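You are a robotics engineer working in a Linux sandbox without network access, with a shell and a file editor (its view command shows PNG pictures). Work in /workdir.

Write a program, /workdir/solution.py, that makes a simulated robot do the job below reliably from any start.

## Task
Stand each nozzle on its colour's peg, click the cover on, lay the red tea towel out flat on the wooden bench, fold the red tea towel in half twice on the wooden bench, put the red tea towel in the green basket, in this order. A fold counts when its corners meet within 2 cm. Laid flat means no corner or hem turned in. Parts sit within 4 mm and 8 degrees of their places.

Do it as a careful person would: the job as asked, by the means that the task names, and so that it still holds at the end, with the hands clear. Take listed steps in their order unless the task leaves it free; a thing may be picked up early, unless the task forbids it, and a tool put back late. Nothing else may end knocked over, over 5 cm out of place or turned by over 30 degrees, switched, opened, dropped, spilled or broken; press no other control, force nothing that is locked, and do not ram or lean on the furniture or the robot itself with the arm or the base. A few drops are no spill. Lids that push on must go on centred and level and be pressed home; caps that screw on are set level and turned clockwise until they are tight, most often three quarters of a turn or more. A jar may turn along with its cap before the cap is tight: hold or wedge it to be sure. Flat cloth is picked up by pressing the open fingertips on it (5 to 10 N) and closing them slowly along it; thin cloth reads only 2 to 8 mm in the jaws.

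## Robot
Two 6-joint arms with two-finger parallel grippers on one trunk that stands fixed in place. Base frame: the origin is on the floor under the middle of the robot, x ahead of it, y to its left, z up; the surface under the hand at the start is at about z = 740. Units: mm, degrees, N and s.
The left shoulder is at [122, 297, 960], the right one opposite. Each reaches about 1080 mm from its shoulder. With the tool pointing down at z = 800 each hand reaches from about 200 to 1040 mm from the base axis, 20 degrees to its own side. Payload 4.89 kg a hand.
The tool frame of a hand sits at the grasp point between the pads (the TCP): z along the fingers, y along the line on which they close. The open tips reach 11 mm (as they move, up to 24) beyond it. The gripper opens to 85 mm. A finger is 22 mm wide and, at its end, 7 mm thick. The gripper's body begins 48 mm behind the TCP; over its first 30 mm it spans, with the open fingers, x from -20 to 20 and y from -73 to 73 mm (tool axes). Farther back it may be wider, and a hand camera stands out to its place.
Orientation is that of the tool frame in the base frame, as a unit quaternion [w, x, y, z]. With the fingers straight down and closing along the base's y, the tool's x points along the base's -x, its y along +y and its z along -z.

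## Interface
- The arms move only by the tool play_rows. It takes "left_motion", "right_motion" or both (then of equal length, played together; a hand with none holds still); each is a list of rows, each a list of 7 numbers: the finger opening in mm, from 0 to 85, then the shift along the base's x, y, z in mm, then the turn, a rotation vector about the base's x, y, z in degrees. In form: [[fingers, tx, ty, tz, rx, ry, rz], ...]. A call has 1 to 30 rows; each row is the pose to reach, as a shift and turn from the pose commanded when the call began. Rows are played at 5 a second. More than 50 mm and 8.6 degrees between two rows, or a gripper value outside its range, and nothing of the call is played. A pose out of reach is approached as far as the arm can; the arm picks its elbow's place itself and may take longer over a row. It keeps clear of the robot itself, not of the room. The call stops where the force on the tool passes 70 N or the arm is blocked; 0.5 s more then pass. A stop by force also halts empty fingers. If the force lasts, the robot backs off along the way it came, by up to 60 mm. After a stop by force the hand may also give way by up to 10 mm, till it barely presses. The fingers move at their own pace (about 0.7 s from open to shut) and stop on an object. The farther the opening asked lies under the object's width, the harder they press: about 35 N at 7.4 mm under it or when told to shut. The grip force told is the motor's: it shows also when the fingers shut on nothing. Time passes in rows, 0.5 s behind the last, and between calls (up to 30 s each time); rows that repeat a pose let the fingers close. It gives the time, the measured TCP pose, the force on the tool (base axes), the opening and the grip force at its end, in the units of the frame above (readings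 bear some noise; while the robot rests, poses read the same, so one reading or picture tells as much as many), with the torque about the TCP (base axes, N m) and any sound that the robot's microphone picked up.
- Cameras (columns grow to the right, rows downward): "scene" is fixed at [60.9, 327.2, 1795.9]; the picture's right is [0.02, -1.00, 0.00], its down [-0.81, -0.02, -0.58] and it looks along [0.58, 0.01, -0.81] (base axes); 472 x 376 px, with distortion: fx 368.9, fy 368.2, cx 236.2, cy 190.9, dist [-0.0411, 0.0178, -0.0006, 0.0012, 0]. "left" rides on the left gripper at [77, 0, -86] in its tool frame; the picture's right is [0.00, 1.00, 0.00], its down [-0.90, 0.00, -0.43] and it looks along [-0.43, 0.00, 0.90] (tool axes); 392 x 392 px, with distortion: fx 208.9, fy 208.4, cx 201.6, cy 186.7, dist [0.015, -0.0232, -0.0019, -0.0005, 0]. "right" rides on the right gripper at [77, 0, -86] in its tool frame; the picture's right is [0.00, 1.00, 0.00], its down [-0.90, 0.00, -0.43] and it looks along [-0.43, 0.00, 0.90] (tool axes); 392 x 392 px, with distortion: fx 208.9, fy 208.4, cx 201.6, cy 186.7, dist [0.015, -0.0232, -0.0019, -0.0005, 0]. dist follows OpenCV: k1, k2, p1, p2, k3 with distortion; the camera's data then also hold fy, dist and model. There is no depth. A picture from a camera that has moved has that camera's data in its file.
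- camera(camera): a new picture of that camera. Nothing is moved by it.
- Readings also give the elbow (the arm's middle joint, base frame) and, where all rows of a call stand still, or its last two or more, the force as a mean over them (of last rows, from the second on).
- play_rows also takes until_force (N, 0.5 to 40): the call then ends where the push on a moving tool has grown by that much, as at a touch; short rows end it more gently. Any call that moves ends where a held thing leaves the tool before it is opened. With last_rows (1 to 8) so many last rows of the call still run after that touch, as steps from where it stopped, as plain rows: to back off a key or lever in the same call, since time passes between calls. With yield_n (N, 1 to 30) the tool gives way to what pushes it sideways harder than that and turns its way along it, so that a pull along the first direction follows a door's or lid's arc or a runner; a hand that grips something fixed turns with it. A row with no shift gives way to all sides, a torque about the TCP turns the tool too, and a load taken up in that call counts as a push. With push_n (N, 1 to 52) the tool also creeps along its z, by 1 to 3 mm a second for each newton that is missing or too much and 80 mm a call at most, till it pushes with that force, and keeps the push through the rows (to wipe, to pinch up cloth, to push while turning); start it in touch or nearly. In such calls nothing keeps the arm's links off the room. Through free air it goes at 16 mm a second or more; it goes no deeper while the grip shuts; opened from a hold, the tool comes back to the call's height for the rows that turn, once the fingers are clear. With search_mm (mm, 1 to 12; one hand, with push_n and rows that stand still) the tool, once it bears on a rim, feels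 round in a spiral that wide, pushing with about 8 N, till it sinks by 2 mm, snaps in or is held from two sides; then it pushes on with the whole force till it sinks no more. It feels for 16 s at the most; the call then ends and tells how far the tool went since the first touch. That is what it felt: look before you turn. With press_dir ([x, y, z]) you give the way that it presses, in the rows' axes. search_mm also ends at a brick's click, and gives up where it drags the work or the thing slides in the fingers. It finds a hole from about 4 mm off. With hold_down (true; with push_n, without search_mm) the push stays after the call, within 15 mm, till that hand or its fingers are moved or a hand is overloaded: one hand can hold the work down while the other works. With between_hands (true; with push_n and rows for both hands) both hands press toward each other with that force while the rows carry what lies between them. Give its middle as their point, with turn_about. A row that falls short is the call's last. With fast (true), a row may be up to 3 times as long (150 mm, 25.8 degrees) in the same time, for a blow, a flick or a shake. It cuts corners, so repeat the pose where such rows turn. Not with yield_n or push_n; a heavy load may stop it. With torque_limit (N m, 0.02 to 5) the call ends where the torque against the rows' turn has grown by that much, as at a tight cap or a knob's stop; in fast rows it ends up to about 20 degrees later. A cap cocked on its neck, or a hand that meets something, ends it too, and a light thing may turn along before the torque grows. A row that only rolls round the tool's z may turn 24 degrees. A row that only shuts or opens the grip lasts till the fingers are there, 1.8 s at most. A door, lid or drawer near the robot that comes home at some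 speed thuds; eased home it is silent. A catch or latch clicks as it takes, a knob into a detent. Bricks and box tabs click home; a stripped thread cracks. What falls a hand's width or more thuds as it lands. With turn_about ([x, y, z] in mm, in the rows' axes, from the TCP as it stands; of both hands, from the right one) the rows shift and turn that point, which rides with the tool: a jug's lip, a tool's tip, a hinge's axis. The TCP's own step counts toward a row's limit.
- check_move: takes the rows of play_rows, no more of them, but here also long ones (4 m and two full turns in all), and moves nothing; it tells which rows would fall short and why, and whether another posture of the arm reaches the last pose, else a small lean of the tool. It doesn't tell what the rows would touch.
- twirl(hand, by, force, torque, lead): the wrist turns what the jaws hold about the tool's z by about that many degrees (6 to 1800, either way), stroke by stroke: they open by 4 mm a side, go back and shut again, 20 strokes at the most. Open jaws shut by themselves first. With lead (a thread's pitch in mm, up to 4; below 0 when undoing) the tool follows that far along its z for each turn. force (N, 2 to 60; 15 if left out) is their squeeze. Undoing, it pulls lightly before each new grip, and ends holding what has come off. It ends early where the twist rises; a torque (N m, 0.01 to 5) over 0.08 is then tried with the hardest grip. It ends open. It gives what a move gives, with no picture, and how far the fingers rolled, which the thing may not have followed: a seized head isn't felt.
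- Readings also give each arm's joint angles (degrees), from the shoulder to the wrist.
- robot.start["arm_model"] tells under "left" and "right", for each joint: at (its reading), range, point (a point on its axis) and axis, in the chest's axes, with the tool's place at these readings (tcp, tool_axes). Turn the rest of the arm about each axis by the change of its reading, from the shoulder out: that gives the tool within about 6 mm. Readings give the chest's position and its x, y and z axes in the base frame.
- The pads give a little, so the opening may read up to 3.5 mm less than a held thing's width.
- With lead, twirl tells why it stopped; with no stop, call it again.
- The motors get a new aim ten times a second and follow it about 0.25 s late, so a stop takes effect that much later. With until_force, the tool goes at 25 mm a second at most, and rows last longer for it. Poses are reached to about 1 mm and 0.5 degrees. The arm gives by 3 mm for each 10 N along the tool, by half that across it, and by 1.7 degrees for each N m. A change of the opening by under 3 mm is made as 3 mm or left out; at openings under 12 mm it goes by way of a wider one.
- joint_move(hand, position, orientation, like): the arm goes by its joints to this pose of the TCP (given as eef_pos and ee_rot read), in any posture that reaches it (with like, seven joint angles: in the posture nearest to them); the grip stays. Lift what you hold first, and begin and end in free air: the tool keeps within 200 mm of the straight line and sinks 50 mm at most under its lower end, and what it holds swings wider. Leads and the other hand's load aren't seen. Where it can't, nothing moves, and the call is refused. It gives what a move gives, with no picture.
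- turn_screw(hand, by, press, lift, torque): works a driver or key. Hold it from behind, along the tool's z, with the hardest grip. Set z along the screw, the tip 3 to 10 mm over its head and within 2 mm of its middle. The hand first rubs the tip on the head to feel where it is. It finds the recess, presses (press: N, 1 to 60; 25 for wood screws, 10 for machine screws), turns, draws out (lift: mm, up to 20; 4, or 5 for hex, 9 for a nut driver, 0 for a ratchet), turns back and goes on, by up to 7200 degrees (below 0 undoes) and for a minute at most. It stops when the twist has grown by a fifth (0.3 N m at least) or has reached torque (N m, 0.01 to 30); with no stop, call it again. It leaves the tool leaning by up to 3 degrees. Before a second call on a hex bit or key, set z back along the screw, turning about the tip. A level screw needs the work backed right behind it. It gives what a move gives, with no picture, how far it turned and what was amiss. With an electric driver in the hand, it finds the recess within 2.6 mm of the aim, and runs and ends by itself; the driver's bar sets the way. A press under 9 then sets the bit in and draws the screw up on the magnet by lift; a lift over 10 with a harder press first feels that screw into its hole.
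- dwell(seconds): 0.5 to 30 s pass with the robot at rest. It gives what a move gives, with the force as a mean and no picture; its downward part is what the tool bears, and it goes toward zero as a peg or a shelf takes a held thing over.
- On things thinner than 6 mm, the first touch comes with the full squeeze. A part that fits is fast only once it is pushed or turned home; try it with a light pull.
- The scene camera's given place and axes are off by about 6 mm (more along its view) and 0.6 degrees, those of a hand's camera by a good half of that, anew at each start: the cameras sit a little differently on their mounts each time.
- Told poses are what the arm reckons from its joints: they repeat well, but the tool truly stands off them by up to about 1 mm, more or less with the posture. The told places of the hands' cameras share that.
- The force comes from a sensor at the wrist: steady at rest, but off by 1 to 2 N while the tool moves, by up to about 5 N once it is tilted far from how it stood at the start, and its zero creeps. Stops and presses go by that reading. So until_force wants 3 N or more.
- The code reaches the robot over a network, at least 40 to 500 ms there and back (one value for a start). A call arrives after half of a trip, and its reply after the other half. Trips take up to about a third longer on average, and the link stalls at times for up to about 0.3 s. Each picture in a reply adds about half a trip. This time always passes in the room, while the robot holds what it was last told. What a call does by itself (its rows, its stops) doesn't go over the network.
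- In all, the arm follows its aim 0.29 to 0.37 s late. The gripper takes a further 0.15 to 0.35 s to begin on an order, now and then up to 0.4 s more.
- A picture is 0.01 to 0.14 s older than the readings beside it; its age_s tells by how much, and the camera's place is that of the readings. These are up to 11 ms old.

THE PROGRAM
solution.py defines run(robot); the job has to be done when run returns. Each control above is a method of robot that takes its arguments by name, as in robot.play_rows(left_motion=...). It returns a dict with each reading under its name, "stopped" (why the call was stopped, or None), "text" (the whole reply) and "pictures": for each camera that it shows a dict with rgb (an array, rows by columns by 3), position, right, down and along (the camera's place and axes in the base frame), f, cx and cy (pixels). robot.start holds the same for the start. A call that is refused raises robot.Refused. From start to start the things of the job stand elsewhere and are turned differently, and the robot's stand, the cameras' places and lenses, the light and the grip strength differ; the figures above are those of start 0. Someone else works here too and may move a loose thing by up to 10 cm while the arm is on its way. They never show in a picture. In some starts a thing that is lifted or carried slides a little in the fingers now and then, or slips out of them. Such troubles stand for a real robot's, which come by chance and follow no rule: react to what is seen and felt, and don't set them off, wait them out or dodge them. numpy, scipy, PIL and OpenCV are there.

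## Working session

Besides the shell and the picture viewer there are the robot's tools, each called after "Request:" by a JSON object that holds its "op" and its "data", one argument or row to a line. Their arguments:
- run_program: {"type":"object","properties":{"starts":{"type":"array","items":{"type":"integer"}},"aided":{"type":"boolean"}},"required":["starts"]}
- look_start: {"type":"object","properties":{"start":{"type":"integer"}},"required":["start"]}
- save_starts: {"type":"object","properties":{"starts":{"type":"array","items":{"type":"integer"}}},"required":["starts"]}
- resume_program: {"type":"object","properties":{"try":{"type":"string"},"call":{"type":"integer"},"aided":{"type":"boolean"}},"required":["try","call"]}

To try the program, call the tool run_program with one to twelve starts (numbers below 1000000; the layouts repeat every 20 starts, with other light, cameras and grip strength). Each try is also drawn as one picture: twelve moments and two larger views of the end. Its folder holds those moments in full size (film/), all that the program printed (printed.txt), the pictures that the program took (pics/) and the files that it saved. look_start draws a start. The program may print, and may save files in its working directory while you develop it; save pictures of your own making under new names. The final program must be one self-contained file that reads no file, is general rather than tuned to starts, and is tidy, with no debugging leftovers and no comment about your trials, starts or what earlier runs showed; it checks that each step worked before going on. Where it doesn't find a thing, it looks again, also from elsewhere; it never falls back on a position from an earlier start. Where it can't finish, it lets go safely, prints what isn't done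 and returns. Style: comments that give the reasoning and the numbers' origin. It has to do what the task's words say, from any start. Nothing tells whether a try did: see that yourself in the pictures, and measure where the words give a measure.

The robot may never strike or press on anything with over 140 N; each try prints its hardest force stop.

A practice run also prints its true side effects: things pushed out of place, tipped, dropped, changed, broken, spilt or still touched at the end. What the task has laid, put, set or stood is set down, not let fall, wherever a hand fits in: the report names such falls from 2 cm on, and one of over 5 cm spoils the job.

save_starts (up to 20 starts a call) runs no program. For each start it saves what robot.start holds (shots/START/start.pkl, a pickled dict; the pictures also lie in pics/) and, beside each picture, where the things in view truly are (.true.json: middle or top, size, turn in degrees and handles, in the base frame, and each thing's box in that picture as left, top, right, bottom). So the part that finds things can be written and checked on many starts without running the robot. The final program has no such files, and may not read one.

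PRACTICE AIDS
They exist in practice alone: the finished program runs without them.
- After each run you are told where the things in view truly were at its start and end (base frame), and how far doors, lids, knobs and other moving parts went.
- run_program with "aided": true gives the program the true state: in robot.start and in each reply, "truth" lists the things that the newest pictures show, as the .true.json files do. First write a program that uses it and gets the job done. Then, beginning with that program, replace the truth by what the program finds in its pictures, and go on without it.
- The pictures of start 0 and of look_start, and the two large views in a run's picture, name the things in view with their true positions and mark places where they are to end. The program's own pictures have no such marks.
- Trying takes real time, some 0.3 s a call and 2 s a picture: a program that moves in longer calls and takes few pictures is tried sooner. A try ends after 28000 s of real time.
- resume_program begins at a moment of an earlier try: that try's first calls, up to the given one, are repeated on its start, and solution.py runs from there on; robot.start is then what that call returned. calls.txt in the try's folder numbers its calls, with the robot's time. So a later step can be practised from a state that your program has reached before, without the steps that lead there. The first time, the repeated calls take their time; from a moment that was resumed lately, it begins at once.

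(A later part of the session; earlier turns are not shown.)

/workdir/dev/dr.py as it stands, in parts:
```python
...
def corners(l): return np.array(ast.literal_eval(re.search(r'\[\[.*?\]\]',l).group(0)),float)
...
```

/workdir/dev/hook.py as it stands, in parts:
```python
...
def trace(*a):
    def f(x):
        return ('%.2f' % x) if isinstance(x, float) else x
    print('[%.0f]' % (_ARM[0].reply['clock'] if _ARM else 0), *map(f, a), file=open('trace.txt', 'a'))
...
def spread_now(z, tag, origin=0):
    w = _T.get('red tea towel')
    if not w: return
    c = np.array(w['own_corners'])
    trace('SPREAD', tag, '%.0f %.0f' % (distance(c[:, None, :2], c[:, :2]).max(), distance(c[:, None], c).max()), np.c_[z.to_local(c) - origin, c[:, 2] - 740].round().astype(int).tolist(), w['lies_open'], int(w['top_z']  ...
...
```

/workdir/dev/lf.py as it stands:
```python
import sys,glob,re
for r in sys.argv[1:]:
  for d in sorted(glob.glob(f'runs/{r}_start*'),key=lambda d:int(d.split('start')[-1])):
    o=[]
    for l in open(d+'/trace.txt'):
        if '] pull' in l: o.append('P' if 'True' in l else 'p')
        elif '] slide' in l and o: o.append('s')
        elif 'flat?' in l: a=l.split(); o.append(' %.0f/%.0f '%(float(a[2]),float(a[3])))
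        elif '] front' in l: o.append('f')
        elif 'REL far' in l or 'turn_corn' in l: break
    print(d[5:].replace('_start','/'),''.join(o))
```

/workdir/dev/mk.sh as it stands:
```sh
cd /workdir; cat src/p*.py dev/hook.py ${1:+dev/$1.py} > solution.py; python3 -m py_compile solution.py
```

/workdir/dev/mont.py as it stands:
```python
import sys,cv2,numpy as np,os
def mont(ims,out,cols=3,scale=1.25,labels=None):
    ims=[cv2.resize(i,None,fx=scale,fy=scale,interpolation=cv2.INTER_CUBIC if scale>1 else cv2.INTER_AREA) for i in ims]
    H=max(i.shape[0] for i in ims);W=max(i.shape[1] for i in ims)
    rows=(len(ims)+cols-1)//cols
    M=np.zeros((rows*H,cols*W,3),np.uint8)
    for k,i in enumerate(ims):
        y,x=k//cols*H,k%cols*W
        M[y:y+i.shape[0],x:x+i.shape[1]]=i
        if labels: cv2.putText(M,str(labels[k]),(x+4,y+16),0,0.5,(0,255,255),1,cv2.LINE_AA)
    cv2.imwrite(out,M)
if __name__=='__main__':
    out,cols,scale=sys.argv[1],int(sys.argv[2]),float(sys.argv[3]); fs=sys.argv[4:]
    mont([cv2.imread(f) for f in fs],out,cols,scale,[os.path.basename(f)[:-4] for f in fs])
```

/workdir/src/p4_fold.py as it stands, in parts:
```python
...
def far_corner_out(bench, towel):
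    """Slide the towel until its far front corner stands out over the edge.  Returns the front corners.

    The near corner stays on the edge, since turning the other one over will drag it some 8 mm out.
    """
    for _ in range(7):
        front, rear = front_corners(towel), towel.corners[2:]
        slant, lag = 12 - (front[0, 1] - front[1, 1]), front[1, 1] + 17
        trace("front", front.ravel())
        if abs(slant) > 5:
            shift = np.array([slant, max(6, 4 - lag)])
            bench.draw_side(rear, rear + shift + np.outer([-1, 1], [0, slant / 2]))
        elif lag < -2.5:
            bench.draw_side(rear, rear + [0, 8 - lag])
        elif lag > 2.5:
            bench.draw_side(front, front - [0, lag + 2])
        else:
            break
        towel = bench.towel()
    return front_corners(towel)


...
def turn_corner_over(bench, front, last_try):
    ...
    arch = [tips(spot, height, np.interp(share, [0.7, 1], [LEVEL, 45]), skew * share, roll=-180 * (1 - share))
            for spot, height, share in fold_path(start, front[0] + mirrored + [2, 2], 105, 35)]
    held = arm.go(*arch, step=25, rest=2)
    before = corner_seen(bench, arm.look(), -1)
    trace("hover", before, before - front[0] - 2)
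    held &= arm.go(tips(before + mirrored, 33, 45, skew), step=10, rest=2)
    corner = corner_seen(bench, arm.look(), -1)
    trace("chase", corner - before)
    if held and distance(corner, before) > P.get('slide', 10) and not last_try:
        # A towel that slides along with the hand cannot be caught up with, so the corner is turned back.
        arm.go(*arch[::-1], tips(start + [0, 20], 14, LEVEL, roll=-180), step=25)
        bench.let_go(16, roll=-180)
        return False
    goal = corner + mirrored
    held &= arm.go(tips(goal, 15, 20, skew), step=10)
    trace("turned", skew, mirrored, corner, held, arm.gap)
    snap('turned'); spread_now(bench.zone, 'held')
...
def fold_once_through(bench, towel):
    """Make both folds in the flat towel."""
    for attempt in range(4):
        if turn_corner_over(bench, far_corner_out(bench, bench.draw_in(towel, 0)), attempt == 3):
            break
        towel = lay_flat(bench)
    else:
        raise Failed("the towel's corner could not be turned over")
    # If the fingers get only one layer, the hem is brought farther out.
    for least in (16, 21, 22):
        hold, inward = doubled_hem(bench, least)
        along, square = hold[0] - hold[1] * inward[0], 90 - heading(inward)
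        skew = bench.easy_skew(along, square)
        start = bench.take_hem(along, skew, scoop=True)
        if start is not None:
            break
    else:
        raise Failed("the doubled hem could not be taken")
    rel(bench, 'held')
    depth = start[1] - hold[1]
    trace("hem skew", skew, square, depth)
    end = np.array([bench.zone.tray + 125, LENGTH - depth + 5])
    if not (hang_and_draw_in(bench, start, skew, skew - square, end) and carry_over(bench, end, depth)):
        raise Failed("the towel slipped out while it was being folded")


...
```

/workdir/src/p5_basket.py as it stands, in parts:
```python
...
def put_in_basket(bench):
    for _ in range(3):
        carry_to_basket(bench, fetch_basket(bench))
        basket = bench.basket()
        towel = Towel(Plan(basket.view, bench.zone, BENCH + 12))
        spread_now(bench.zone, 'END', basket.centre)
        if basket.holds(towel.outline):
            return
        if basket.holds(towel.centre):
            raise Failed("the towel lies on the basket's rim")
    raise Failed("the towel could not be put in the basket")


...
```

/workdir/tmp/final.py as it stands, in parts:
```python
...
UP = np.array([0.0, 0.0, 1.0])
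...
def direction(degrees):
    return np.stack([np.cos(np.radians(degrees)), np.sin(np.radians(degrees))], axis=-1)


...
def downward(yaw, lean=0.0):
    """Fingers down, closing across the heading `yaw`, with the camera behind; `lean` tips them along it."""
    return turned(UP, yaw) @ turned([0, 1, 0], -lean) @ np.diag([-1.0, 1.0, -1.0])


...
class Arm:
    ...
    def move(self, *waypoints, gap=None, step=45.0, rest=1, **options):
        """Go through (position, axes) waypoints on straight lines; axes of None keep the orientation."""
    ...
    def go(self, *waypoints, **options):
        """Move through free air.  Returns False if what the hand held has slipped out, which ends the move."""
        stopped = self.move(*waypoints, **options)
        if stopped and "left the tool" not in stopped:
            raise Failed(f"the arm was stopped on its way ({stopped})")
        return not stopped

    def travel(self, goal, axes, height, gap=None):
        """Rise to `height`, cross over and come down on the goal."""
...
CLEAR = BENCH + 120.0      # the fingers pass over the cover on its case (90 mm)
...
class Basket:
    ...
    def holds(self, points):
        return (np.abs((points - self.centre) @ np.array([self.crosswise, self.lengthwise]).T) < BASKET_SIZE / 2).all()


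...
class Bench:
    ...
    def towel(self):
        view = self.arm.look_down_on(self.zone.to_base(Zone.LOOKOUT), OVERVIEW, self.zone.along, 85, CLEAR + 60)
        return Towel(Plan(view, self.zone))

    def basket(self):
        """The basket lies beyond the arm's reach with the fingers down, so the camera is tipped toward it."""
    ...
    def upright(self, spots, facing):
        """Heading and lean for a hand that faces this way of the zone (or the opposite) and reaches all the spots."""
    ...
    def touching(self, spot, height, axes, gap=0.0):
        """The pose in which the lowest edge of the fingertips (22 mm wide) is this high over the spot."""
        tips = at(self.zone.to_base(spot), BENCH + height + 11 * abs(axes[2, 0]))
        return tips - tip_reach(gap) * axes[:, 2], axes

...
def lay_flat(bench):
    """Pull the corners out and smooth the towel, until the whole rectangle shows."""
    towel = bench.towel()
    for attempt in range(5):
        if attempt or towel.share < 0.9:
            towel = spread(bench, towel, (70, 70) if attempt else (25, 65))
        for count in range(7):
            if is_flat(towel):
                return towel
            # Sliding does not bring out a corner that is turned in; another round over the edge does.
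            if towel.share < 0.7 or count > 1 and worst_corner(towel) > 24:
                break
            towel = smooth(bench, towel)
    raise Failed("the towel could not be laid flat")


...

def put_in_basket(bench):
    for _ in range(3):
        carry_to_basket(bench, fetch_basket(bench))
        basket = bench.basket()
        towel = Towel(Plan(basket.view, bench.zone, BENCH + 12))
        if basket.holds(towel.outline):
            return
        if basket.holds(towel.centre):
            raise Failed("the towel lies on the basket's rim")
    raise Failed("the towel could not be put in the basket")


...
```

```bash
cd /workdir && python3 - <<'E'
def edit(f,*pairs):
    s=open(f).read()
    for a,b in pairs:
        assert s.count(a)==1,a
        s=s.replace(a,b)
    open(f,'w').write(s)
edit('src/p4_fold.py',("slant, lag = 12 - (front","slant, lag = 10 - (front"),
 ("P.get('slide', 10)","10"),
 ("for attempt in range(4):\n        if turn","for attempt in range(5):\n        if turn"),("attempt == 3","attempt == 4"),
 ("for least in (16, 21, 22):","for least in (15, 21, 22):"))
edit('src/p5_basket.py',('''def put_in_basket(bench):''','''def pat(bench, spot):
    """Press lightly on the folded towel's corners: one that was laid down bent would prop up those above it."""
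    arm, axes = bench.arm, downward(*bench.upright([spot], direction(90)))
    arm.travel(*bench.touching(spot, 45, axes), CLEAR + 20, 0)
    arm.move(bench.touching(spot, 0, axes), step=4, rest=0, until_force=4)
    trace("pat", spot, arm.position - bench.touching(spot, 0, axes)[0], arm.force)
    arm.go((arm.commanded + 50 * UP, None), step=10, rest=0)


def put_in_basket(bench):'''),
('''        spread_now(bench.zone, 'END', basket.centre)
        if basket.holds(towel.outline):
            return
''','''        spread_now(bench.zone, 'END', basket.centre)
        if basket.holds(towel.outline):
            pat(bench, towel.corners[0] + 12 * (towel.crosswise + towel.lengthwise))
            spread_later(bench, 'END', basket.centre)
            return
'''))
s=open('dev/hook.py').read()
s+='''
def spread_later(bench, tag, origin):
    bench.basket(); spread_now(bench.zone, tag, origin)
'''
open('dev/hook.py','w').write(s)
E
grep -n "spread_now" dev/final.py; sh dev/mk.sh t5
```

```text
4:DBG={'trace','rel','snap','spread_now','scene_shot','true_now'}
```

Request:
{"op": "run_program", "data": {
  "starts": [68,78,79,80,81,82,83,84,85,86,87,88],
  "aided": true
}}

```text
start 68: the program ran to its end; ended at 692 s after 356 calls; force stops 0; side effects: none; picture: runs/106_start68/film.png
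truly, at the start (base frame, mm): red piping nozzle middle [477.0, 197.0, 766.0], turned -135.0 degrees; orange piping nozzle middle [368.0, 222.0, 766.0], turned -135.0 degrees; yellow piping nozzle middle [544.0, 130.0, 766.0], turned -135.0 degrees; green piping nozzle middle [410.0, 264.0, 766.0], turned -135.0 degrees; blue piping nozzle middle [502.0, 88.0, 766.0], turned -135.0 degrees; purple piping nozzle middle [435.0, 155.0, 766.0], turned -135.0 degrees; case cover middle [504.0, 334.0, 784.0], turned -135.0 degrees; red tea towel middle [741.0, 460.0, 759.0], its own corners [[838.0, 461.0, 741.0], [822.0, 387.0, 741.0], [622.0, 502.0, 741.0], [749.0, 606.0, 741.0]], 26% lying open; wooden bench top [890.0, 327.0, 740.0], turned -135.0 degrees; nozzle leaflet middle [889.0, -61.0, 873.0], turned -137.0 degrees; nozzle case middle [614.0, 224.0, 765.0], turned -135.0 degrees; nozzle tray middle [511.0, 231.0, 746.0], turned -135.0 degrees
truly, at the end (base frame, mm): red piping nozzle middle [592.0, 197.0, 782.0], turned 107.0 degrees; orange piping nozzle middle [630.0, 187.0, 782.0], turned -134.0 degrees; yellow piping nozzle middle [657.0, 214.0, 782.0], turned -92.0 degrees; green piping nozzle middle [646.0, 254.0, 782.0], turned 150.0 degrees; blue piping nozzle middle [609.0, 262.0, 782.0], turned -97.0 degrees; purple piping nozzle middle [581.0, 236.0, 782.0], turned -36.0 degrees; case cover middle [619.0, 225.0, 793.0], turned -102.0 degrees; red tea towel middle [927.0, 691.0, 751.0], its own corners [[802.0, 680.0, 747.0], [806.0, 680.0, 749.0], [806.0, 692.0, 750.0], [810.0, 683.0, 757.0]], 25% lying open; wooden bench top [890.0, 327.0, 740.0], turned -135.0 degrees; towel basket top [944.0, 688.0, 744.0], turned -128.0 degrees; green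 basket middle [944.0, 688.0, 760.0], turned -128.0 degrees
Done.

start 78: the program ran to its end; ended at 1444 s after 607 calls; force stops 0; side effects: none; picture: runs/106_start78/film.png
truly, at the start (base frame, mm): red piping nozzle middle [477.0, 197.0, 766.0], turned -135.0 degrees; orange piping nozzle middle [368.0, 222.0, 766.0], turned -135.0 degrees; yellow piping nozzle middle [544.0, 130.0, 766.0], turned -135.0 degrees; green piping nozzle middle [410.0, 264.0, 766.0], turned -135.0 degrees; blue piping nozzle middle [502.0, 88.0, 766.0], turned -135.0 degrees; purple piping nozzle middle [435.0, 155.0, 766.0], turned -135.0 degrees; case cover middle [504.0, 334.0, 784.0], turned -135.0 degrees; red tea towel middle [741.0, 460.0, 759.0], its own corners [[838.0, 461.0, 741.0], [822.0, 387.0, 741.0], [622.0, 502.0, 741.0], [749.0, 606.0, 741.0]], 26% lying open; wooden bench top [890.0, 327.0, 740.0], turned -135.0 degrees; towel basket top [974.0, 676.0, 744.0], turned -159.0 degrees; nozzle leaflet middle [891.0, -49.0, 873.0], turned -139.0 degrees; nozzle case middle [614.0, 224.0, 765.0], turned -135.0 degrees; nozzle tray middle [511.0, 231.0, 746.0], turned -135.0 degrees
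truly, at the end (base frame, mm): red piping nozzle middle [590.0, 196.0, 782.0], turned 108.0 degrees; orange piping nozzle middle [628.0, 185.0, 782.0], turned -140.0 degrees; yellow piping nozzle middle [655.0, 213.0, 782.0], turned -96.0 degrees; green piping nozzle middle [644.0, 250.0, 782.0], turned 150.0 degrees; blue piping nozzle middle [607.0, 260.0, 782.0], turned -97.0 degrees; purple piping nozzle middle [580.0, 232.0, 782.0], turned -40.0 degrees; case cover middle [617.0, 223.0, 793.0], turned -103.0 degrees; red tea towel middle [978.0, 694.0, 750.0], its own corners [[870.0, 754.0, 745.0], [865.0, 745.0, 746.0], [863.0, 753.0, 751.0], [870.0, 744.0, 759.0]], 26% lying open; wooden bench top [890.0, 327.0, 740.0], turned -135.0 degrees; towel basket top [988.0, 683.0, 744.0], turned -157.0 degrees
truly, parts that move: door lever turns from 0 (shut) to 40 (open) degrees: -0 at the start, -0 to -0 on the way, -0 at the end
Done.

start 79: the program ran to its end; ended at 879 s after 396 calls; force stops 0; side effects: none; picture: runs/106_start79/film.png
truly, at the start (base frame, mm): red piping nozzle middle [548.0, 127.0, 766.0], turned -135.0 degrees; orange piping nozzle middle [438.0, 151.0, 766.0], turned -135.0 degrees; yellow piping nozzle middle [615.0, 59.0, 766.0], turned -135.0 degrees; green piping nozzle middle [481.0, 194.0, 766.0], turned -135.0 degrees; blue piping nozzle middle [573.0, 17.0, 766.0], turned -135.0 degrees; purple piping nozzle middle [506.0, 84.0, 766.0], turned -135.0 degrees; case cover middle [575.0, 264.0, 784.0], turned -135.0 degrees; red tea towel middle [812.0, 389.0, 759.0], its own corners [[909.0, 390.0, 741.0], [893.0, 317.0, 741.0], [693.0, 431.0, 741.0], [820.0, 535.0, 741.0]], 26% lying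 open; wooden bench top [960.0, 256.0, 740.0], turned -135.0 degrees; towel basket top [970.0, 573.0, 744.0], turned -129.0 degrees; nozzle leaflet middle [905.0, -156.0, 873.0], turned -140.0 degrees; nozzle case middle [685.0, 153.0, 765.0], turned -135.0 degrees; nozzle tray middle [582.0, 161.0, 746.0], turned -135.0 degrees
truly, at the end (base frame, mm): red piping nozzle middle [659.0, 122.0, 782.0], turned -69.0 degrees; orange piping nozzle middle [697.0, 112.0, 782.0], turned -143.0 degrees; yellow piping nozzle middle [725.0, 140.0, 782.0], turned -99.0 degrees; green piping nozzle middle [716.0, 176.0, 782.0], turned 164.0 degrees; blue piping nozzle middle [678.0, 187.0, 782.0], turned -98.0 degrees; purple piping nozzle middle [651.0, 160.0, 782.0], turned -39.0 degrees; case cover middle [687.0, 150.0, 793.0], turned -98.0 degrees; red tea towel middle [844.0, 364.0, 742.0], its own corners [[1098.0, 306.0, 741.0], [885.0, 116.0, 741.0], [588.0, 431.0, 746.0], [765.0, 566.0, 746.0]], 91% lying open; wooden bench top [960.0, 256.0, 740.0], turned -135.0 degrees; towel basket top [971.0, 573.0, 744.0], turned -130.0 degrees; green basket middle [971.0, 573.0, 760.0], turned -130.0 degrees
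Stopped: the towel could not be laid flat
Not done: fold it twice; put it in the basket

start 80: the program ran to its end; ended at 496 s after 276 calls; force stops 0; side effects: none; picture: runs/106_start80/film.png
truly, at the start (base frame, mm): red piping nozzle middle [477.0, 197.0, 766.0], turned -135.0 degrees; orange piping nozzle middle [368.0, 222.0, 766.0], turned -135.0 degrees; yellow piping nozzle middle [544.0, 130.0, 766.0], turned -135.0 degrees; green piping nozzle middle [410.0, 264.0, 766.0], turned -135.0 degrees; blue piping nozzle middle [502.0, 88.0, 766.0], turned -135.0 degrees; purple piping nozzle middle [435.0, 155.0, 766.0], turned -135.0 degrees; case cover middle [504.0, 334.0, 784.0], turned -135.0 degrees; red tea towel middle [741.0, 460.0, 759.0], its own corners [[838.0, 461.0, 741.0], [822.0, 387.0, 741.0], [622.0, 502.0, 741.0], [749.0, 606.0, 741.0]], 26% lying open; wooden bench top [890.0, 327.0, 740.0], turned -135.0 degrees; towel basket top [979.0, 673.0, 744.0], turned -162.0 degrees; nozzle leaflet middle [830.0, -63.0, 873.0], turned -139.0 degrees; nozzle tray middle [511.0, 231.0, 746.0], turned -135.0 degrees; nozzle case middle [614.0, 224.0, 765.0], turned -135.0 degrees
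truly, at the end (base frame, mm): red piping nozzle middle [593.0, 193.0, 782.0], turned 113.0 degrees; orange piping nozzle middle [631.0, 183.0, 782.0], turned -142.0 degrees; yellow piping nozzle middle [659.0, 211.0, 782.0], turned -82.0 degrees; green piping nozzle middle [648.0, 248.0, 782.0], turned 150.0 degrees; blue piping nozzle middle [610.0, 257.0, 782.0], turned -96.0 degrees; purple piping nozzle middle [583.0, 230.0, 782.0], turned -37.0 degrees; case cover middle [620.0, 221.0, 793.0], turned -103.0 degrees; red tea towel middle [976.0, 689.0, 749.0], its own corners [[870.0, 761.0, 745.0], [871.0, 757.0, 747.0], [874.0, 761.0, 748.0], [872.0, 751.0, 757.0]], 27% lying open; wooden bench top [890.0, 327.0, 740.0], turned -135.0 degrees; towel basket top [984.0, 678.0, 744.0], turned -162.0 degrees
truly, parts that move: door lever turns from 0 (shut) to 40 (open) degrees: -0 at the start, -0 to -0 on the way, -0 at the end
Done.

start 81: the program ran to its end; ended at 491 s after 278 calls; force stops 0; side effects: none; picture: runs/106_start81/film.png
truly, at the start (base frame, mm): red piping nozzle middle [548.0, 127.0, 766.0], turned -135.0 degrees; orange piping nozzle middle [438.0, 151.0, 766.0], turned -135.0 degrees; yellow piping nozzle middle [615.0, 59.0, 766.0], turned -135.0 degrees; green piping nozzle middle [481.0, 194.0, 766.0], turned -135.0 degrees; blue piping nozzle middle [573.0, 17.0, 766.0], turned -135.0 degrees; purple piping nozzle middle [506.0, 84.0, 766.0], turned -135.0 degrees; case cover middle [575.0, 264.0, 784.0], turned -135.0 degrees; red tea towel middle [812.0, 389.0, 759.0], its own corners [[909.0, 390.0, 741.0], [893.0, 317.0, 741.0], [693.0, 431.0, 741.0], [820.0, 535.0, 741.0]], 26% lying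 open; wooden bench top [960.0, 256.0, 740.0], turned -135.0 degrees; towel basket top [1059.0, 611.0, 744.0], turned -147.0 degrees; nozzle case middle [685.0, 153.0, 765.0], turned -135.0 degrees; nozzle tray middle [582.0, 161.0, 746.0], turned -135.0 degrees; nozzle leaflet middle [932.0, -121.0, 873.0], turned -129.0 degrees
truly, at the end (base frame, mm): red piping nozzle middle [659.0, 126.0, 782.0], turned -68.0 degrees; orange piping nozzle middle [698.0, 116.0, 782.0], turned -149.0 degrees; yellow piping nozzle middle [724.0, 143.0, 782.0], turned -98.0 degrees; green piping nozzle middle [714.0, 181.0, 782.0], turned 155.0 degrees; blue piping nozzle middle [678.0, 191.0, 782.0], turned -98.0 degrees; purple piping nozzle middle [649.0, 164.0, 782.0], turned -38.0 degrees; case cover middle [687.0, 153.0, 793.0], turned -99.0 degrees; red tea towel middle [1027.0, 604.0, 753.0], its own corners [[908.0, 640.0, 746.0], [915.0, 640.0, 748.0], [912.0, 643.0, 751.0], [913.0, 638.0, 757.0]], 23% lying open; wooden bench top [960.0, 256.0, 740.0], turned -135.0 degrees; towel basket top [1041.0, 594.0, 744.0], turned -147.0 degrees; green basket middle [1041.0, 594.0, 760.0], turned -147.0 degrees
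Done.

start 82: the program ran to its end; ended at 936 s after 458 calls; force stops 0; side effects: none; picture: runs/106_start82/film.png
truly, at the start (base frame, mm): red piping nozzle middle [477.0, 339.0, 766.0], turned -135.0 degrees; orange piping nozzle middle [368.0, 363.0, 766.0], turned -135.0 degrees; yellow piping nozzle middle [544.0, 272.0, 766.0], turned -135.0 degrees; green piping nozzle middle [410.0, 406.0, 766.0], turned -135.0 degrees; blue piping nozzle middle [502.0, 229.0, 766.0], turned -135.0 degrees; purple piping nozzle middle [435.0, 296.0, 766.0], turned -135.0 degrees; case cover middle [504.0, 476.0, 784.0], turned -135.0 degrees; red tea towel middle [741.0, 601.0, 759.0], its own corners [[838.0, 602.0, 741.0], [822.0, 529.0, 741.0], [622.0, 643.0, 741.0], [749.0, 747.0, 741.0]], 26% lying open; wooden bench top [890.0, 468.0, 740.0], turned -135.0 degrees; towel basket top [915.0, 792.0, 744.0], turned -145.0 degrees; nozzle tray middle [511.0, 373.0, 746.0], turned -135.0 degrees; nozzle case middle [614.0, 366.0, 765.0], turned -135.0 degrees
truly, at the end (base frame, mm): red piping nozzle middle [590.0, 340.0, 782.0], turned 112.0 degrees; orange piping nozzle middle [628.0, 329.0, 782.0], turned -151.0 degrees; yellow piping nozzle middle [656.0, 357.0, 782.0], turned -78.0 degrees; green piping nozzle middle [646.0, 394.0, 782.0], turned 150.0 degrees; blue piping nozzle middle [609.0, 404.0, 782.0], turned -112.0 degrees; purple piping nozzle middle [581.0, 376.0, 782.0], turned -84.0 degrees; case cover middle [618.0, 367.0, 793.0], turned -106.0 degrees; red tea towel middle [784.0, 592.0, 743.0], its own corners [[1040.0, 555.0, 741.0], [840.0, 342.0, 741.0], [524.0, 642.0, 746.0], [741.0, 843.0, 741.0]],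 94% lying open; wooden bench top [890.0, 468.0, 740.0], turned -135.0 degrees; towel basket top [917.0, 793.0, 744.0], turned -145.0 degrees; green basket middle [917.0, 793.0, 760.0], turned -145.0 degrees
Stopped: the towel's hem was not found
Not done: fold it twice; put it in the basket

start 83: the program ran to its end; ended at 618 s after 278 calls; force stops 0; side effects: none; picture: runs/106_start83/film.png
truly, at the start (base frame, mm): red piping nozzle middle [477.0, 197.0, 766.0], turned -135.0 degrees; orange piping nozzle middle [368.0, 222.0, 766.0], turned -135.0 degrees; yellow piping nozzle middle [544.0, 130.0, 766.0], turned -135.0 degrees; green piping nozzle middle [410.0, 264.0, 766.0], turned -135.0 degrees; blue piping nozzle middle [502.0, 88.0, 766.0], turned -135.0 degrees; purple piping nozzle middle [435.0, 155.0, 766.0], turned -135.0 degrees; case cover middle [504.0, 334.0, 784.0], turned -135.0 degrees; red tea towel middle [741.0, 460.0, 759.0], its own corners [[838.0, 461.0, 741.0], [822.0, 387.0, 741.0], [622.0, 502.0, 741.0], [749.0, 606.0, 741.0]], 26% lying open; wooden bench top [890.0, 327.0, 740.0], turned -135.0 degrees; towel basket top [1032.0, 706.0, 744.0], turned -139.0 degrees; nozzle leaflet middle [855.0, -64.0, 873.0], turned -138.0 degrees; nozzle case middle [614.0, 224.0, 765.0], turned -135.0 degrees; nozzle tray middle [511.0, 231.0, 746.0], turned -135.0 degrees
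truly, at the end (base frame, mm): red piping nozzle middle [588.0, 199.0, 782.0], turned 109.0 degrees; orange piping nozzle middle [626.0, 189.0, 782.0], turned 167.0 degrees; yellow piping nozzle middle [653.0, 216.0, 782.0], turned -92.0 degrees; green piping nozzle middle [643.0, 254.0, 782.0], turned 149.0 degrees; blue piping nozzle middle [606.0, 264.0, 782.0], turned -97.0 degrees; purple piping nozzle middle [579.0, 236.0, 782.0], turned -40.0 degrees; case cover middle [616.0, 226.0, 793.0], turned -103.0 degrees; red tea towel middle [998.0, 695.0, 751.0], its own corners [[873.0, 708.0, 746.0], [876.0, 705.0, 748.0], [880.0, 717.0, 751.0], [882.0, 711.0, 756.0]], 25% lying open; wooden bench top [890.0, 327.0, 740.0], turned -135.0 degrees; towel basket top [1015.0, 690.0, 744.0], turned -139.0 degrees
Done.

start 84: the program ran to its end; ended at 612 s after 330 calls; force stops 0; side effects: none; picture: runs/106_start84/film.png
truly, at the start (base frame, mm): red piping nozzle middle [477.0, 197.0, 766.0], turned -135.0 degrees; orange piping nozzle middle [368.0, 222.0, 766.0], turned -135.0 degrees; yellow piping nozzle middle [544.0, 130.0, 766.0], turned -135.0 degrees; green piping nozzle middle [410.0, 264.0, 766.0], turned -135.0 degrees; blue piping nozzle middle [502.0, 88.0, 766.0], turned -135.0 degrees; purple piping nozzle middle [435.0, 155.0, 766.0], turned -135.0 degrees; case cover middle [504.0, 334.0, 784.0], turned -135.0 degrees; red tea towel middle [741.0, 460.0, 759.0], its own corners [[838.0, 461.0, 741.0], [822.0, 387.0, 741.0], [622.0, 502.0, 741.0], [749.0, 606.0, 741.0]], 26% lying open; wooden bench top [890.0, 327.0, 740.0], turned -135.0 degrees; towel basket top [1017.0, 717.0, 744.0], turned -127.0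 degrees; nozzle leaflet middle [805.0, -74.0, 873.0], turned -140.0 degrees; nozzle tray middle [511.0, 231.0, 746.0], turned -135.0 degrees; nozzle case middle [614.0, 224.0, 765.0], turned -135.0 degrees
truly, at the end (base frame, mm): red piping nozzle middle [593.0, 194.0, 782.0], turned 112.0 degrees; orange piping nozzle middle [631.0, 185.0, 782.0], turned -119.0 degrees; yellow piping nozzle middle [656.0, 212.0, 782.0], turned -71.0 degrees; green piping nozzle middle [646.0, 249.0, 782.0], turned 150.0 degrees; blue piping nozzle middle [608.0, 258.0, 782.0], turned -96.0 degrees; purple piping nozzle middle [581.0, 231.0, 782.0], turned -35.0 degrees; case cover middle [619.0, 222.0, 793.0], turned -103.0 degrees; red tea towel middle [995.0, 719.0, 751.0], its own corners [[875.0, 703.0, 745.0], [878.0, 699.0, 746.0], [869.0, 716.0, 748.0], [876.0, 711.0, 755.0]], 25% lying open; wooden bench top [890.0, 327.0, 740.0], turned -135.0 degrees; towel basket top [1017.0, 717.0, 744.0], turned -127.0 degrees
Done.

start 85: the program ran to its end; ended at 608 s after 317 calls; force stops 0; side effects: none; picture: runs/106_start85/film.png
truly, at the start (base frame, mm): red piping nozzle middle [513.0, 91.0, 766.0], turned -135.0 degrees; orange piping nozzle middle [403.0, 116.0, 766.0], turned -135.0 degrees; yellow piping nozzle middle [580.0, 24.0, 766.0], turned -135.0 degrees; green piping nozzle middle [445.0, 158.0, 766.0], turned -135.0 degrees; blue piping nozzle middle [537.0, -18.0, 766.0], turned -135.0 degrees; purple piping nozzle middle [470.0, 49.0, 766.0], turned -135.0 degrees; case cover middle [540.0, 228.0, 784.0], turned -135.0 degrees; red tea towel middle [777.0, 354.0, 759.0], its own corners [[874.0, 355.0, 741.0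], [857.0, 281.0, 741.0], [657.0, 396.0, 741.0], [785.0, 500.0, 741.0]], 26% lying open; wooden bench top [925.0, 221.0, 740.0], turned -135.0 degrees; towel basket top [989.0, 544.0, 744.0], turned -133.0 degrees; nozzle leaflet middle [896.0, -212.0, 873.0], turned -135.0 degrees; nozzle tray middle [547.0, 125.0, 746.0], turned -135.0 degrees; nozzle case middle [650.0, 118.0, 765.0], turned -135.0 degrees
truly, at the end (base frame, mm): red piping nozzle middle [626.0, 91.0, 782.0], turned -67.0 degrees; orange piping nozzle middle [664.0, 81.0, 782.0], turned -144.0 degrees; yellow piping nozzle middle [691.0, 109.0, 782.0], turned 88.0 degrees; green piping nozzle middle [681.0, 146.0, 782.0], turned 159.0 degrees; blue piping nozzle middle [644.0, 156.0, 782.0], turned -90.0 degrees; purple piping nozzle middle [616.0, 129.0, 782.0], turned 144.0 degrees; case cover middle [653.0, 119.0, 793.0], turned -99.0 degrees; red tea towel middle [970.0, 547.0, 754.0], its own corners [[862.0, 568.0, 745.0], [853.0, 547.0, 745.0], [846.0, 554.0, 750.0], [851.0, 549.0, 755.0]], 24% lying open; wooden bench top [925.0, 221.0, 740.0], turned -135.0 degrees; towel basket top [989.0, 544.0, 744.0], turned -133.0 degrees; green basket middle [989.0, 544.0, 760.0], turned -133.0 degrees
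Done.

start 86: the program ran to its end; ended at 537 s after 269 calls; force stops 0; side effects: none; picture: runs/106_start86/film.png
truly, at the start (base frame, mm): red piping nozzle middle [477.0, 197.0, 766.0], turned -135.0 degrees; orange piping nozzle middle [368.0, 222.0, 766.0], turned -135.0 degrees; yellow piping nozzle middle [544.0, 130.0, 766.0], turned -135.0 degrees; green piping nozzle middle [410.0, 264.0, 766.0], turned -135.0 degrees; blue piping nozzle middle [502.0, 88.0, 766.0], turned -135.0 degrees; purple piping nozzle middle [435.0, 155.0, 766.0], turned -135.0 degrees; case cover middle [504.0, 334.0, 784.0], turned -135.0 degrees; red tea towel middle [741.0, 460.0, 759.0], its own corners [[838.0, 461.0, 741.0], [822.0, 387.0, 741.0], [622.0, 502.0, 741.0], [749.0, 606.0, 741.0]], 26% lying open; wooden bench top [890.0, 327.0, 740.0], turned -135.0 degrees; towel basket top [938.0, 671.0, 744.0], turned -139.0 degrees; nozzle tray middle [511.0, 231.0, 746.0], turned -135.0 degrees; nozzle leaflet middle [866.0, -12.0, 873.0], turned -133.0 degrees; nozzle case middle [614.0, 224.0, 765.0], turned -135.0 degrees
truly, at the end (base frame, mm): red piping nozzle middle [593.0, 193.0, 782.0], turned 108.0 degrees; orange piping nozzle middle [631.0, 184.0, 782.0], turned -142.0 degrees; yellow piping nozzle middle [657.0, 212.0, 782.0], turned -90.0 degrees; green piping nozzle middle [646.0, 249.0, 782.0], turned 152.0 degrees; blue piping nozzle middle [609.0, 259.0, 782.0], turned -96.0 degrees; purple piping nozzle middle [582.0, 232.0, 782.0], turned -36.0 degrees; case cover middle [619.0, 222.0, 793.0], turned -103.0 degrees; red tea towel middle [926.0, 680.0, 751.0], its own corners [[807.0, 704.0, 748.0], [810.0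, 699.0, 749.0], [805.0, 707.0, 750.0], [809.0, 703.0, 759.0]], 25% lying open; wooden bench top [890.0, 327.0, 740.0], turned -135.0 degrees; towel basket top [945.0, 677.0, 744.0], turned -139.0 degrees; green basket middle [945.0, 677.0, 760.0], turned -139.0 degrees
Done.

start 87: the program ran to its end; ended at 1208 s after 577 calls; force stops 0; side effects: none; picture: runs/106_start87/film.png
truly, at the start (base frame, mm): red piping nozzle middle [477.0, 197.0, 766.0], turned -135.0 degrees; orange piping nozzle middle [368.0, 222.0, 766.0], turned -135.0 degrees; yellow piping nozzle middle [544.0, 130.0, 766.0], turned -135.0 degrees; green piping nozzle middle [410.0, 264.0, 766.0], turned -135.0 degrees; blue piping nozzle middle [502.0, 88.0, 766.0], turned -135.0 degrees; purple piping nozzle middle [435.0, 155.0, 766.0], turned -135.0 degrees; case cover middle [504.0, 334.0, 784.0], turned -135.0 degrees; red tea towel middle [741.0, 460.0, 759.0], its own corners [[838.0, 461.0, 741.0], [822.0, 387.0, 741.0], [622.0, 502.0, 741.0], [749.0, 606.0, 741.0]], 26% lying open; wooden bench top [890.0, 327.0, 740.0], turned -135.0 degrees; nozzle leaflet middle [813.0, -76.0, 873.0], turned -140.0 degrees; nozzle case middle [614.0, 224.0, 765.0], turned -135.0 degrees; nozzle tray middle [511.0, 231.0, 746.0], turned -135.0 degrees
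truly, at the end (base frame, mm): red piping nozzle middle [591.0, 193.0, 782.0], turned 119.0 degrees; orange piping nozzle middle [629.0, 183.0, 782.0], turned -140.0 degrees; yellow piping nozzle middle [656.0, 210.0, 782.0], turned -97.0 degrees; green piping nozzle middle [646.0, 248.0, 782.0], turned 162.0 degrees; blue piping nozzle middle [608.0, 258.0, 782.0], turned -98.0 degrees; purple piping nozzle middle [581.0, 230.0, 782.0], turned -40.0 degrees; case cover middle [618.0, 221.0, 793.0], turned -103.0 degrees; red tea towel middle [1007.0, 699.0, 749.0], its own corners [[880.0, 693.0, 745.0], [881.0, 686.0, 746.0], [878.0, 689.0, 749.0], [888.0, 688.0, 758.0]], 26% lying open; wooden bench top [890.0, 327.0, 740.0], turned -135.0 degrees; towel basket top [1022.0, 699.0, 744.0], turned -125.0 degrees
Done.

start 88: the program ran to its end; ended at 861 s after 434 calls; force stops 0; side effects: none; picture: runs/106_start88/film.png
truly, at the start (base frame, mm): red piping nozzle middle [477.0, 197.0, 766.0], turned -135.0 degrees; orange piping nozzle middle [368.0, 222.0, 766.0], turned -135.0 degrees; yellow piping nozzle middle [544.0, 130.0, 766.0], turned -135.0 degrees; green piping nozzle middle [410.0, 264.0, 766.0], turned -135.0 degrees; blue piping nozzle middle [502.0, 88.0, 766.0], turned -135.0 degrees; purple piping nozzle middle [435.0, 155.0, 766.0], turned -135.0 degrees; case cover middle [504.0, 334.0, 784.0], turned -135.0 degrees; red tea towel middle [741.0, 460.0, 759.0], its own corners [[838.0, 461.0, 741.0], [822.0, 387.0, 741.0], [622.0, 502.0, 741.0], [749.0, 606.0, 741.0]], 26% lying open; wooden bench top [890.0, 327.0, 740.0], turned -135.0 degrees; towel basket top [940.0, 684.0, 744.0], turned -127.0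 degrees; nozzle tray middle [511.0, 231.0, 746.0], turned -135.0 degrees; nozzle case middle [614.0, 224.0, 765.0], turned -135.0 degrees; nozzle leaflet middle [889.0, -61.0, 873.0], turned -137.0 degrees
truly, at the end (base frame, mm): red piping nozzle middle [590.0, 191.0, 782.0], turned 114.0 degrees; orange piping nozzle middle [628.0, 181.0, 782.0], turned -142.0 degrees; yellow piping nozzle middle [656.0, 209.0, 782.0], turned -96.0 degrees; green piping nozzle middle [645.0, 246.0, 782.0], turned 151.0 degrees; blue piping nozzle middle [607.0, 256.0, 782.0], turned -96.0 degrees; purple piping nozzle middle [579.0, 228.0, 782.0], turned -36.0 degrees; case cover middle [617.0, 219.0, 793.0], turned -99.0 degrees; red tea towel middle [925.0, 684.0, 749.0], its own corners [[798.0, 680.0, 745.0], [803.0, 673.0, 746.0], [797.0, 684.0, 748.0], [804.0, 677.0, 759.0]], 26% lying open; wooden bench top [890.0, 327.0, 740.0], turned -135.0 degrees; towel basket top [940.0, 684.0, 744.0], turned -127.0 degrees; green basket middle [940.0, 684.0, 760.0], turned -127.0 degrees
Done.
```

```bash
cd /workdir && python3 dev/tab3.py 106 | cut -c1-300; grep -E "FAILED|CRASH|SHORT" runs/106_*/trace.txt | cut -c1-200
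```

```text
106/68 far(11,-12) far(12,-14) mir(17) c2(-11,0) err(3,-1) d(-7,4,20) >(-3,3,21) h-19 grip(-4)(-5,5,13)2.40 e(2,3) w139 p(225,151) 10/13 12/12 13/13
106/78 far(13,-4) far(12,-14) far(12,-16) far(13,-12) far(14,-12) mir(15) c2(-12,-12) err(15,-3) d(5,3,31) >(5,4,26) h-29 >(6,9,17) h-22 grip(-6)(5,12,12)2.20 e(-9,5) w140 p(221,152) 15/15 11/18 11/17
106/79 far(15,-10)
106/80 far(12,-16) mir(18) c2(-12,-1) err(2,3) d(-9,8,21) >(-1,2,28) h-23 grip(-15)(-4,8,15)2.40 e(-1,4) w140 p(229,151) 11/14 10/16 10/16
106/81 far(14,-15) mir(18) c2(-9,5) err(1,-2) d(-9,3,16) >(-3,1,12) h-18 grip(-4)(-2,2,9)2.40 e(5,1) w137 p(226,150) 6/15 7/10 7/12
106/82
106/83 far(12,-10) mir(15) c2(-13,-5) err(2,-3) d(-8,5,23) >(-2,3,20) h-23 grip(-3)(8,15,22)2.30 e(-2,4) w138 p(224,151) 10/15 13/13 13/14
106/84 far(13,-13) mir(16) c2(-8,4) err(4,-1) d(-7,5,16) >(-3,5,14) h-18 grip(-7)(-4,7,12)2.40 e(-2,5) w139 p(224,152) 18/18 19/19 19/19
106/85 far(11,-12) mir(19) c2(-8,5) err(3,-2) d(-3,4,15) >(-2,6,12) h-16 grip(-4)(-5,5,7)2.40 e(6,4) w138 p(224,150) 12/13 23/24 23/24
106/86 far(12,-12) mir(15) c2(-11,-3) err(0,-5) d(-8,0,22) >(0,-3,23) h-22 grip(-6)(-4,1,10)2.40 e(-2,4) w143 p(226,152) 10/16 9/10 9/11
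106/87 far(13,-17) far(13,-13) far(15,-16) far(13,-13) far(14,-15) mir(17) c2(-13,-11) err(19,-7) d(8,-3,32) >(10,-4,30) h-33 >(10,3,22) h-21 grip(-1)(6,5,21)2.30 e(-7,5) w142 p(224,152) 10/15 10/17 10/16
106/88 far(13,-11) far(14,-9) far(14,-10) mir(12) c2(-7,3) err(6,-1) d(-6,4,15) >(-1,5,12) h-13 >(-1,-2,25) h-22 grip(-13)(-5,7,9)2.40 e(-5,7) w142 p(225,151) 16/16 13/16 13/16
runs/106_start79/trace.txt:[195] SHORT try_cover stopped in row 5 (left hand): the held thing left the tool; the commanded pose is now the measured one [ -0.4  -0.3 -21.5] [2.8, 15.2, 0.0, 112.5, 127.
runs/106_start79/trace.txt:[864] FAILED the towel could not be laid flat
runs/106_start82/trace.txt:[921] FAILED the towel's hem was not found
```

```bash
cd /workdir && python3 dev/lf.py 106 | cut -c1-300; sed -n '/cover \[/,$p' runs/106_start79/trace.txt | grep -v -E "lags|BASKET" | cut -c1-175 | awk 'NR<=14 || /hem|REL|hover|chase|far /' | head -40; echo; grep -E "REL|SPREAD|open end|carry" runs/106_start85/trace.txt | tail -9 | cut -c1-160
```

```text
106/68 PPss 97/12 s 100/3 fsfsfsf
106/78 PPss 97/27 s 98/29 s 98/27 PPs 81/78 s 99/7 fsfsfsfsfsfsf
106/79 PPs 74/78 s 92/25 s 98/15 s 99/11 s 99/8 fsfsfsfsfsfsfs
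106/80 PPss 97/13 s 100/5 fsfsfsfsf
106/81 PPss 98/6 s 100/6 fsfsfsfsfsf
106/82 PPss 96/21 s 99/6 s 99/6 s 99/6 s 99/7 s 99/6 s 100/7 fsfsfsfsfsfsfs
106/83 PPs 75/71 s 88/55 s 99/15 s 100/8 fsfsfsfsf
106/84 PPss 96/33 s 97/28 s 97/27 PpPs 86/84 s 98/10 s 99/10 s 100/7 fsfsfsfsf
106/85 PPs 74/71 s 96/13 s 98/13 s 99/10 s 99/10 s 99/7 fsfsfsfsfsf
106/86 PPss 95/27 s 99/9 s 100/8 fsfsf
106/87 PPss 98/10 s 100/4 fsfsfsfsf
106/88 PPss 96/16 s 99/8 s 100/4 fsfsfsf
[177] cover [574.6 262.5] 1.63
[193] knob [-0.  -0.1  0.1] 26.00
[195] SHORT try_cover stopped in row 5 (left hand): the held thing left the tool; the commanded pose is now the measured one [ -0.4  -0.3 -21.5] [2.8, 15.2, 0.0, 112.5, 127.7,
[200] cover [572.6 261.5] 1.62
[205] cover [572.6 261.5] 1.64
[221] knob [-0.1 -0.2  0.6] 26.00
[226] through cover [0.6 2.2 inf 2.8 0.5 0.8]
[232] cover touch [-0.7 -0.2  0.7] 26.00
[235] push 20 [686.1 148.7 844.4] [-1.9  1.6 18.1] None
[237] push 36 [686.2 148.4 842.8] [-5.2  0.9 34.5] snap
[244] TOWEL 0 __init__ [[123, 65], [111, 138], [-95, 36], [26, -75]] [1, 1, 1, 1] 0.26 60 seen 0.248 229 209 [[-101, 29], [48, -74], [135, 86], [55, 178]]
[248] edge 0.61 -200.00 315
[254] room -151.00 123.33 59.67
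[261] slide [197.5 154.7] [257.2 154.7] 0.00 9.11 None [-3.5 -2.1 10.5] [-0.1 -0.9 -9.9]
[456] far [132. -13.] [132.4 -15.7]
[471] hem 123.00 1.50 [-1.7  4.8  5.1]
[471] REL far [[37, 420, 0], [-248, 426, 0], [-280, -4, 3], [15, -10, 3]]
[480] hover [-203.  -15.] [-50.1  -6.1]
[483] chase [-33.5  -6. ]

[502] REL down [[-49, 2, -16], [-44, 5, -14], [-47, -2, 1], [-50, 5, 5]]
[512] SPREAD folded 12 13 [[-134, 7, 1], [-130, 9, 3], [-132, -3, 5], [-135, 3, 13]] 0.26 27
[540] open end [ 24.9 -13.1] [-0.6 57.3] 210.43
[552] open end [ 23.4 -21.1] [ 0.5 57.3] 210.43
[564] REL held [[-33, -6, -2], [-29, -2, -1], [-28, -14, 4], [-32, -11, 4]]
[573] carry 30.00 0.47 True
[584] REL down [[-19, -11, 1], [-26, 4, 10], [-23, -5, 20], [-26, 0, 20]]
[591] SPREAD END 23 24 [[-74, -109, 5], [-95, -100, 5], [-94, -111, 9], [-95, -103, 15]] 0.24 31
[606] SPREAD END 23 24 [[-74, -109, 5], [-95, -100, 5], [-95, -110, 10], [-95, -103, 15]] 0.24 30
```

```bash
cd /workdir && ls runs/106_start79/v*.jpg | wc -l;  ls runs/106_start82/v*.jpg | wc -l; python3 dev/mont.py tmp/a.png 8 0.39 $(ls runs/106_start82/v*.jpg)
```

```text
45
63
```

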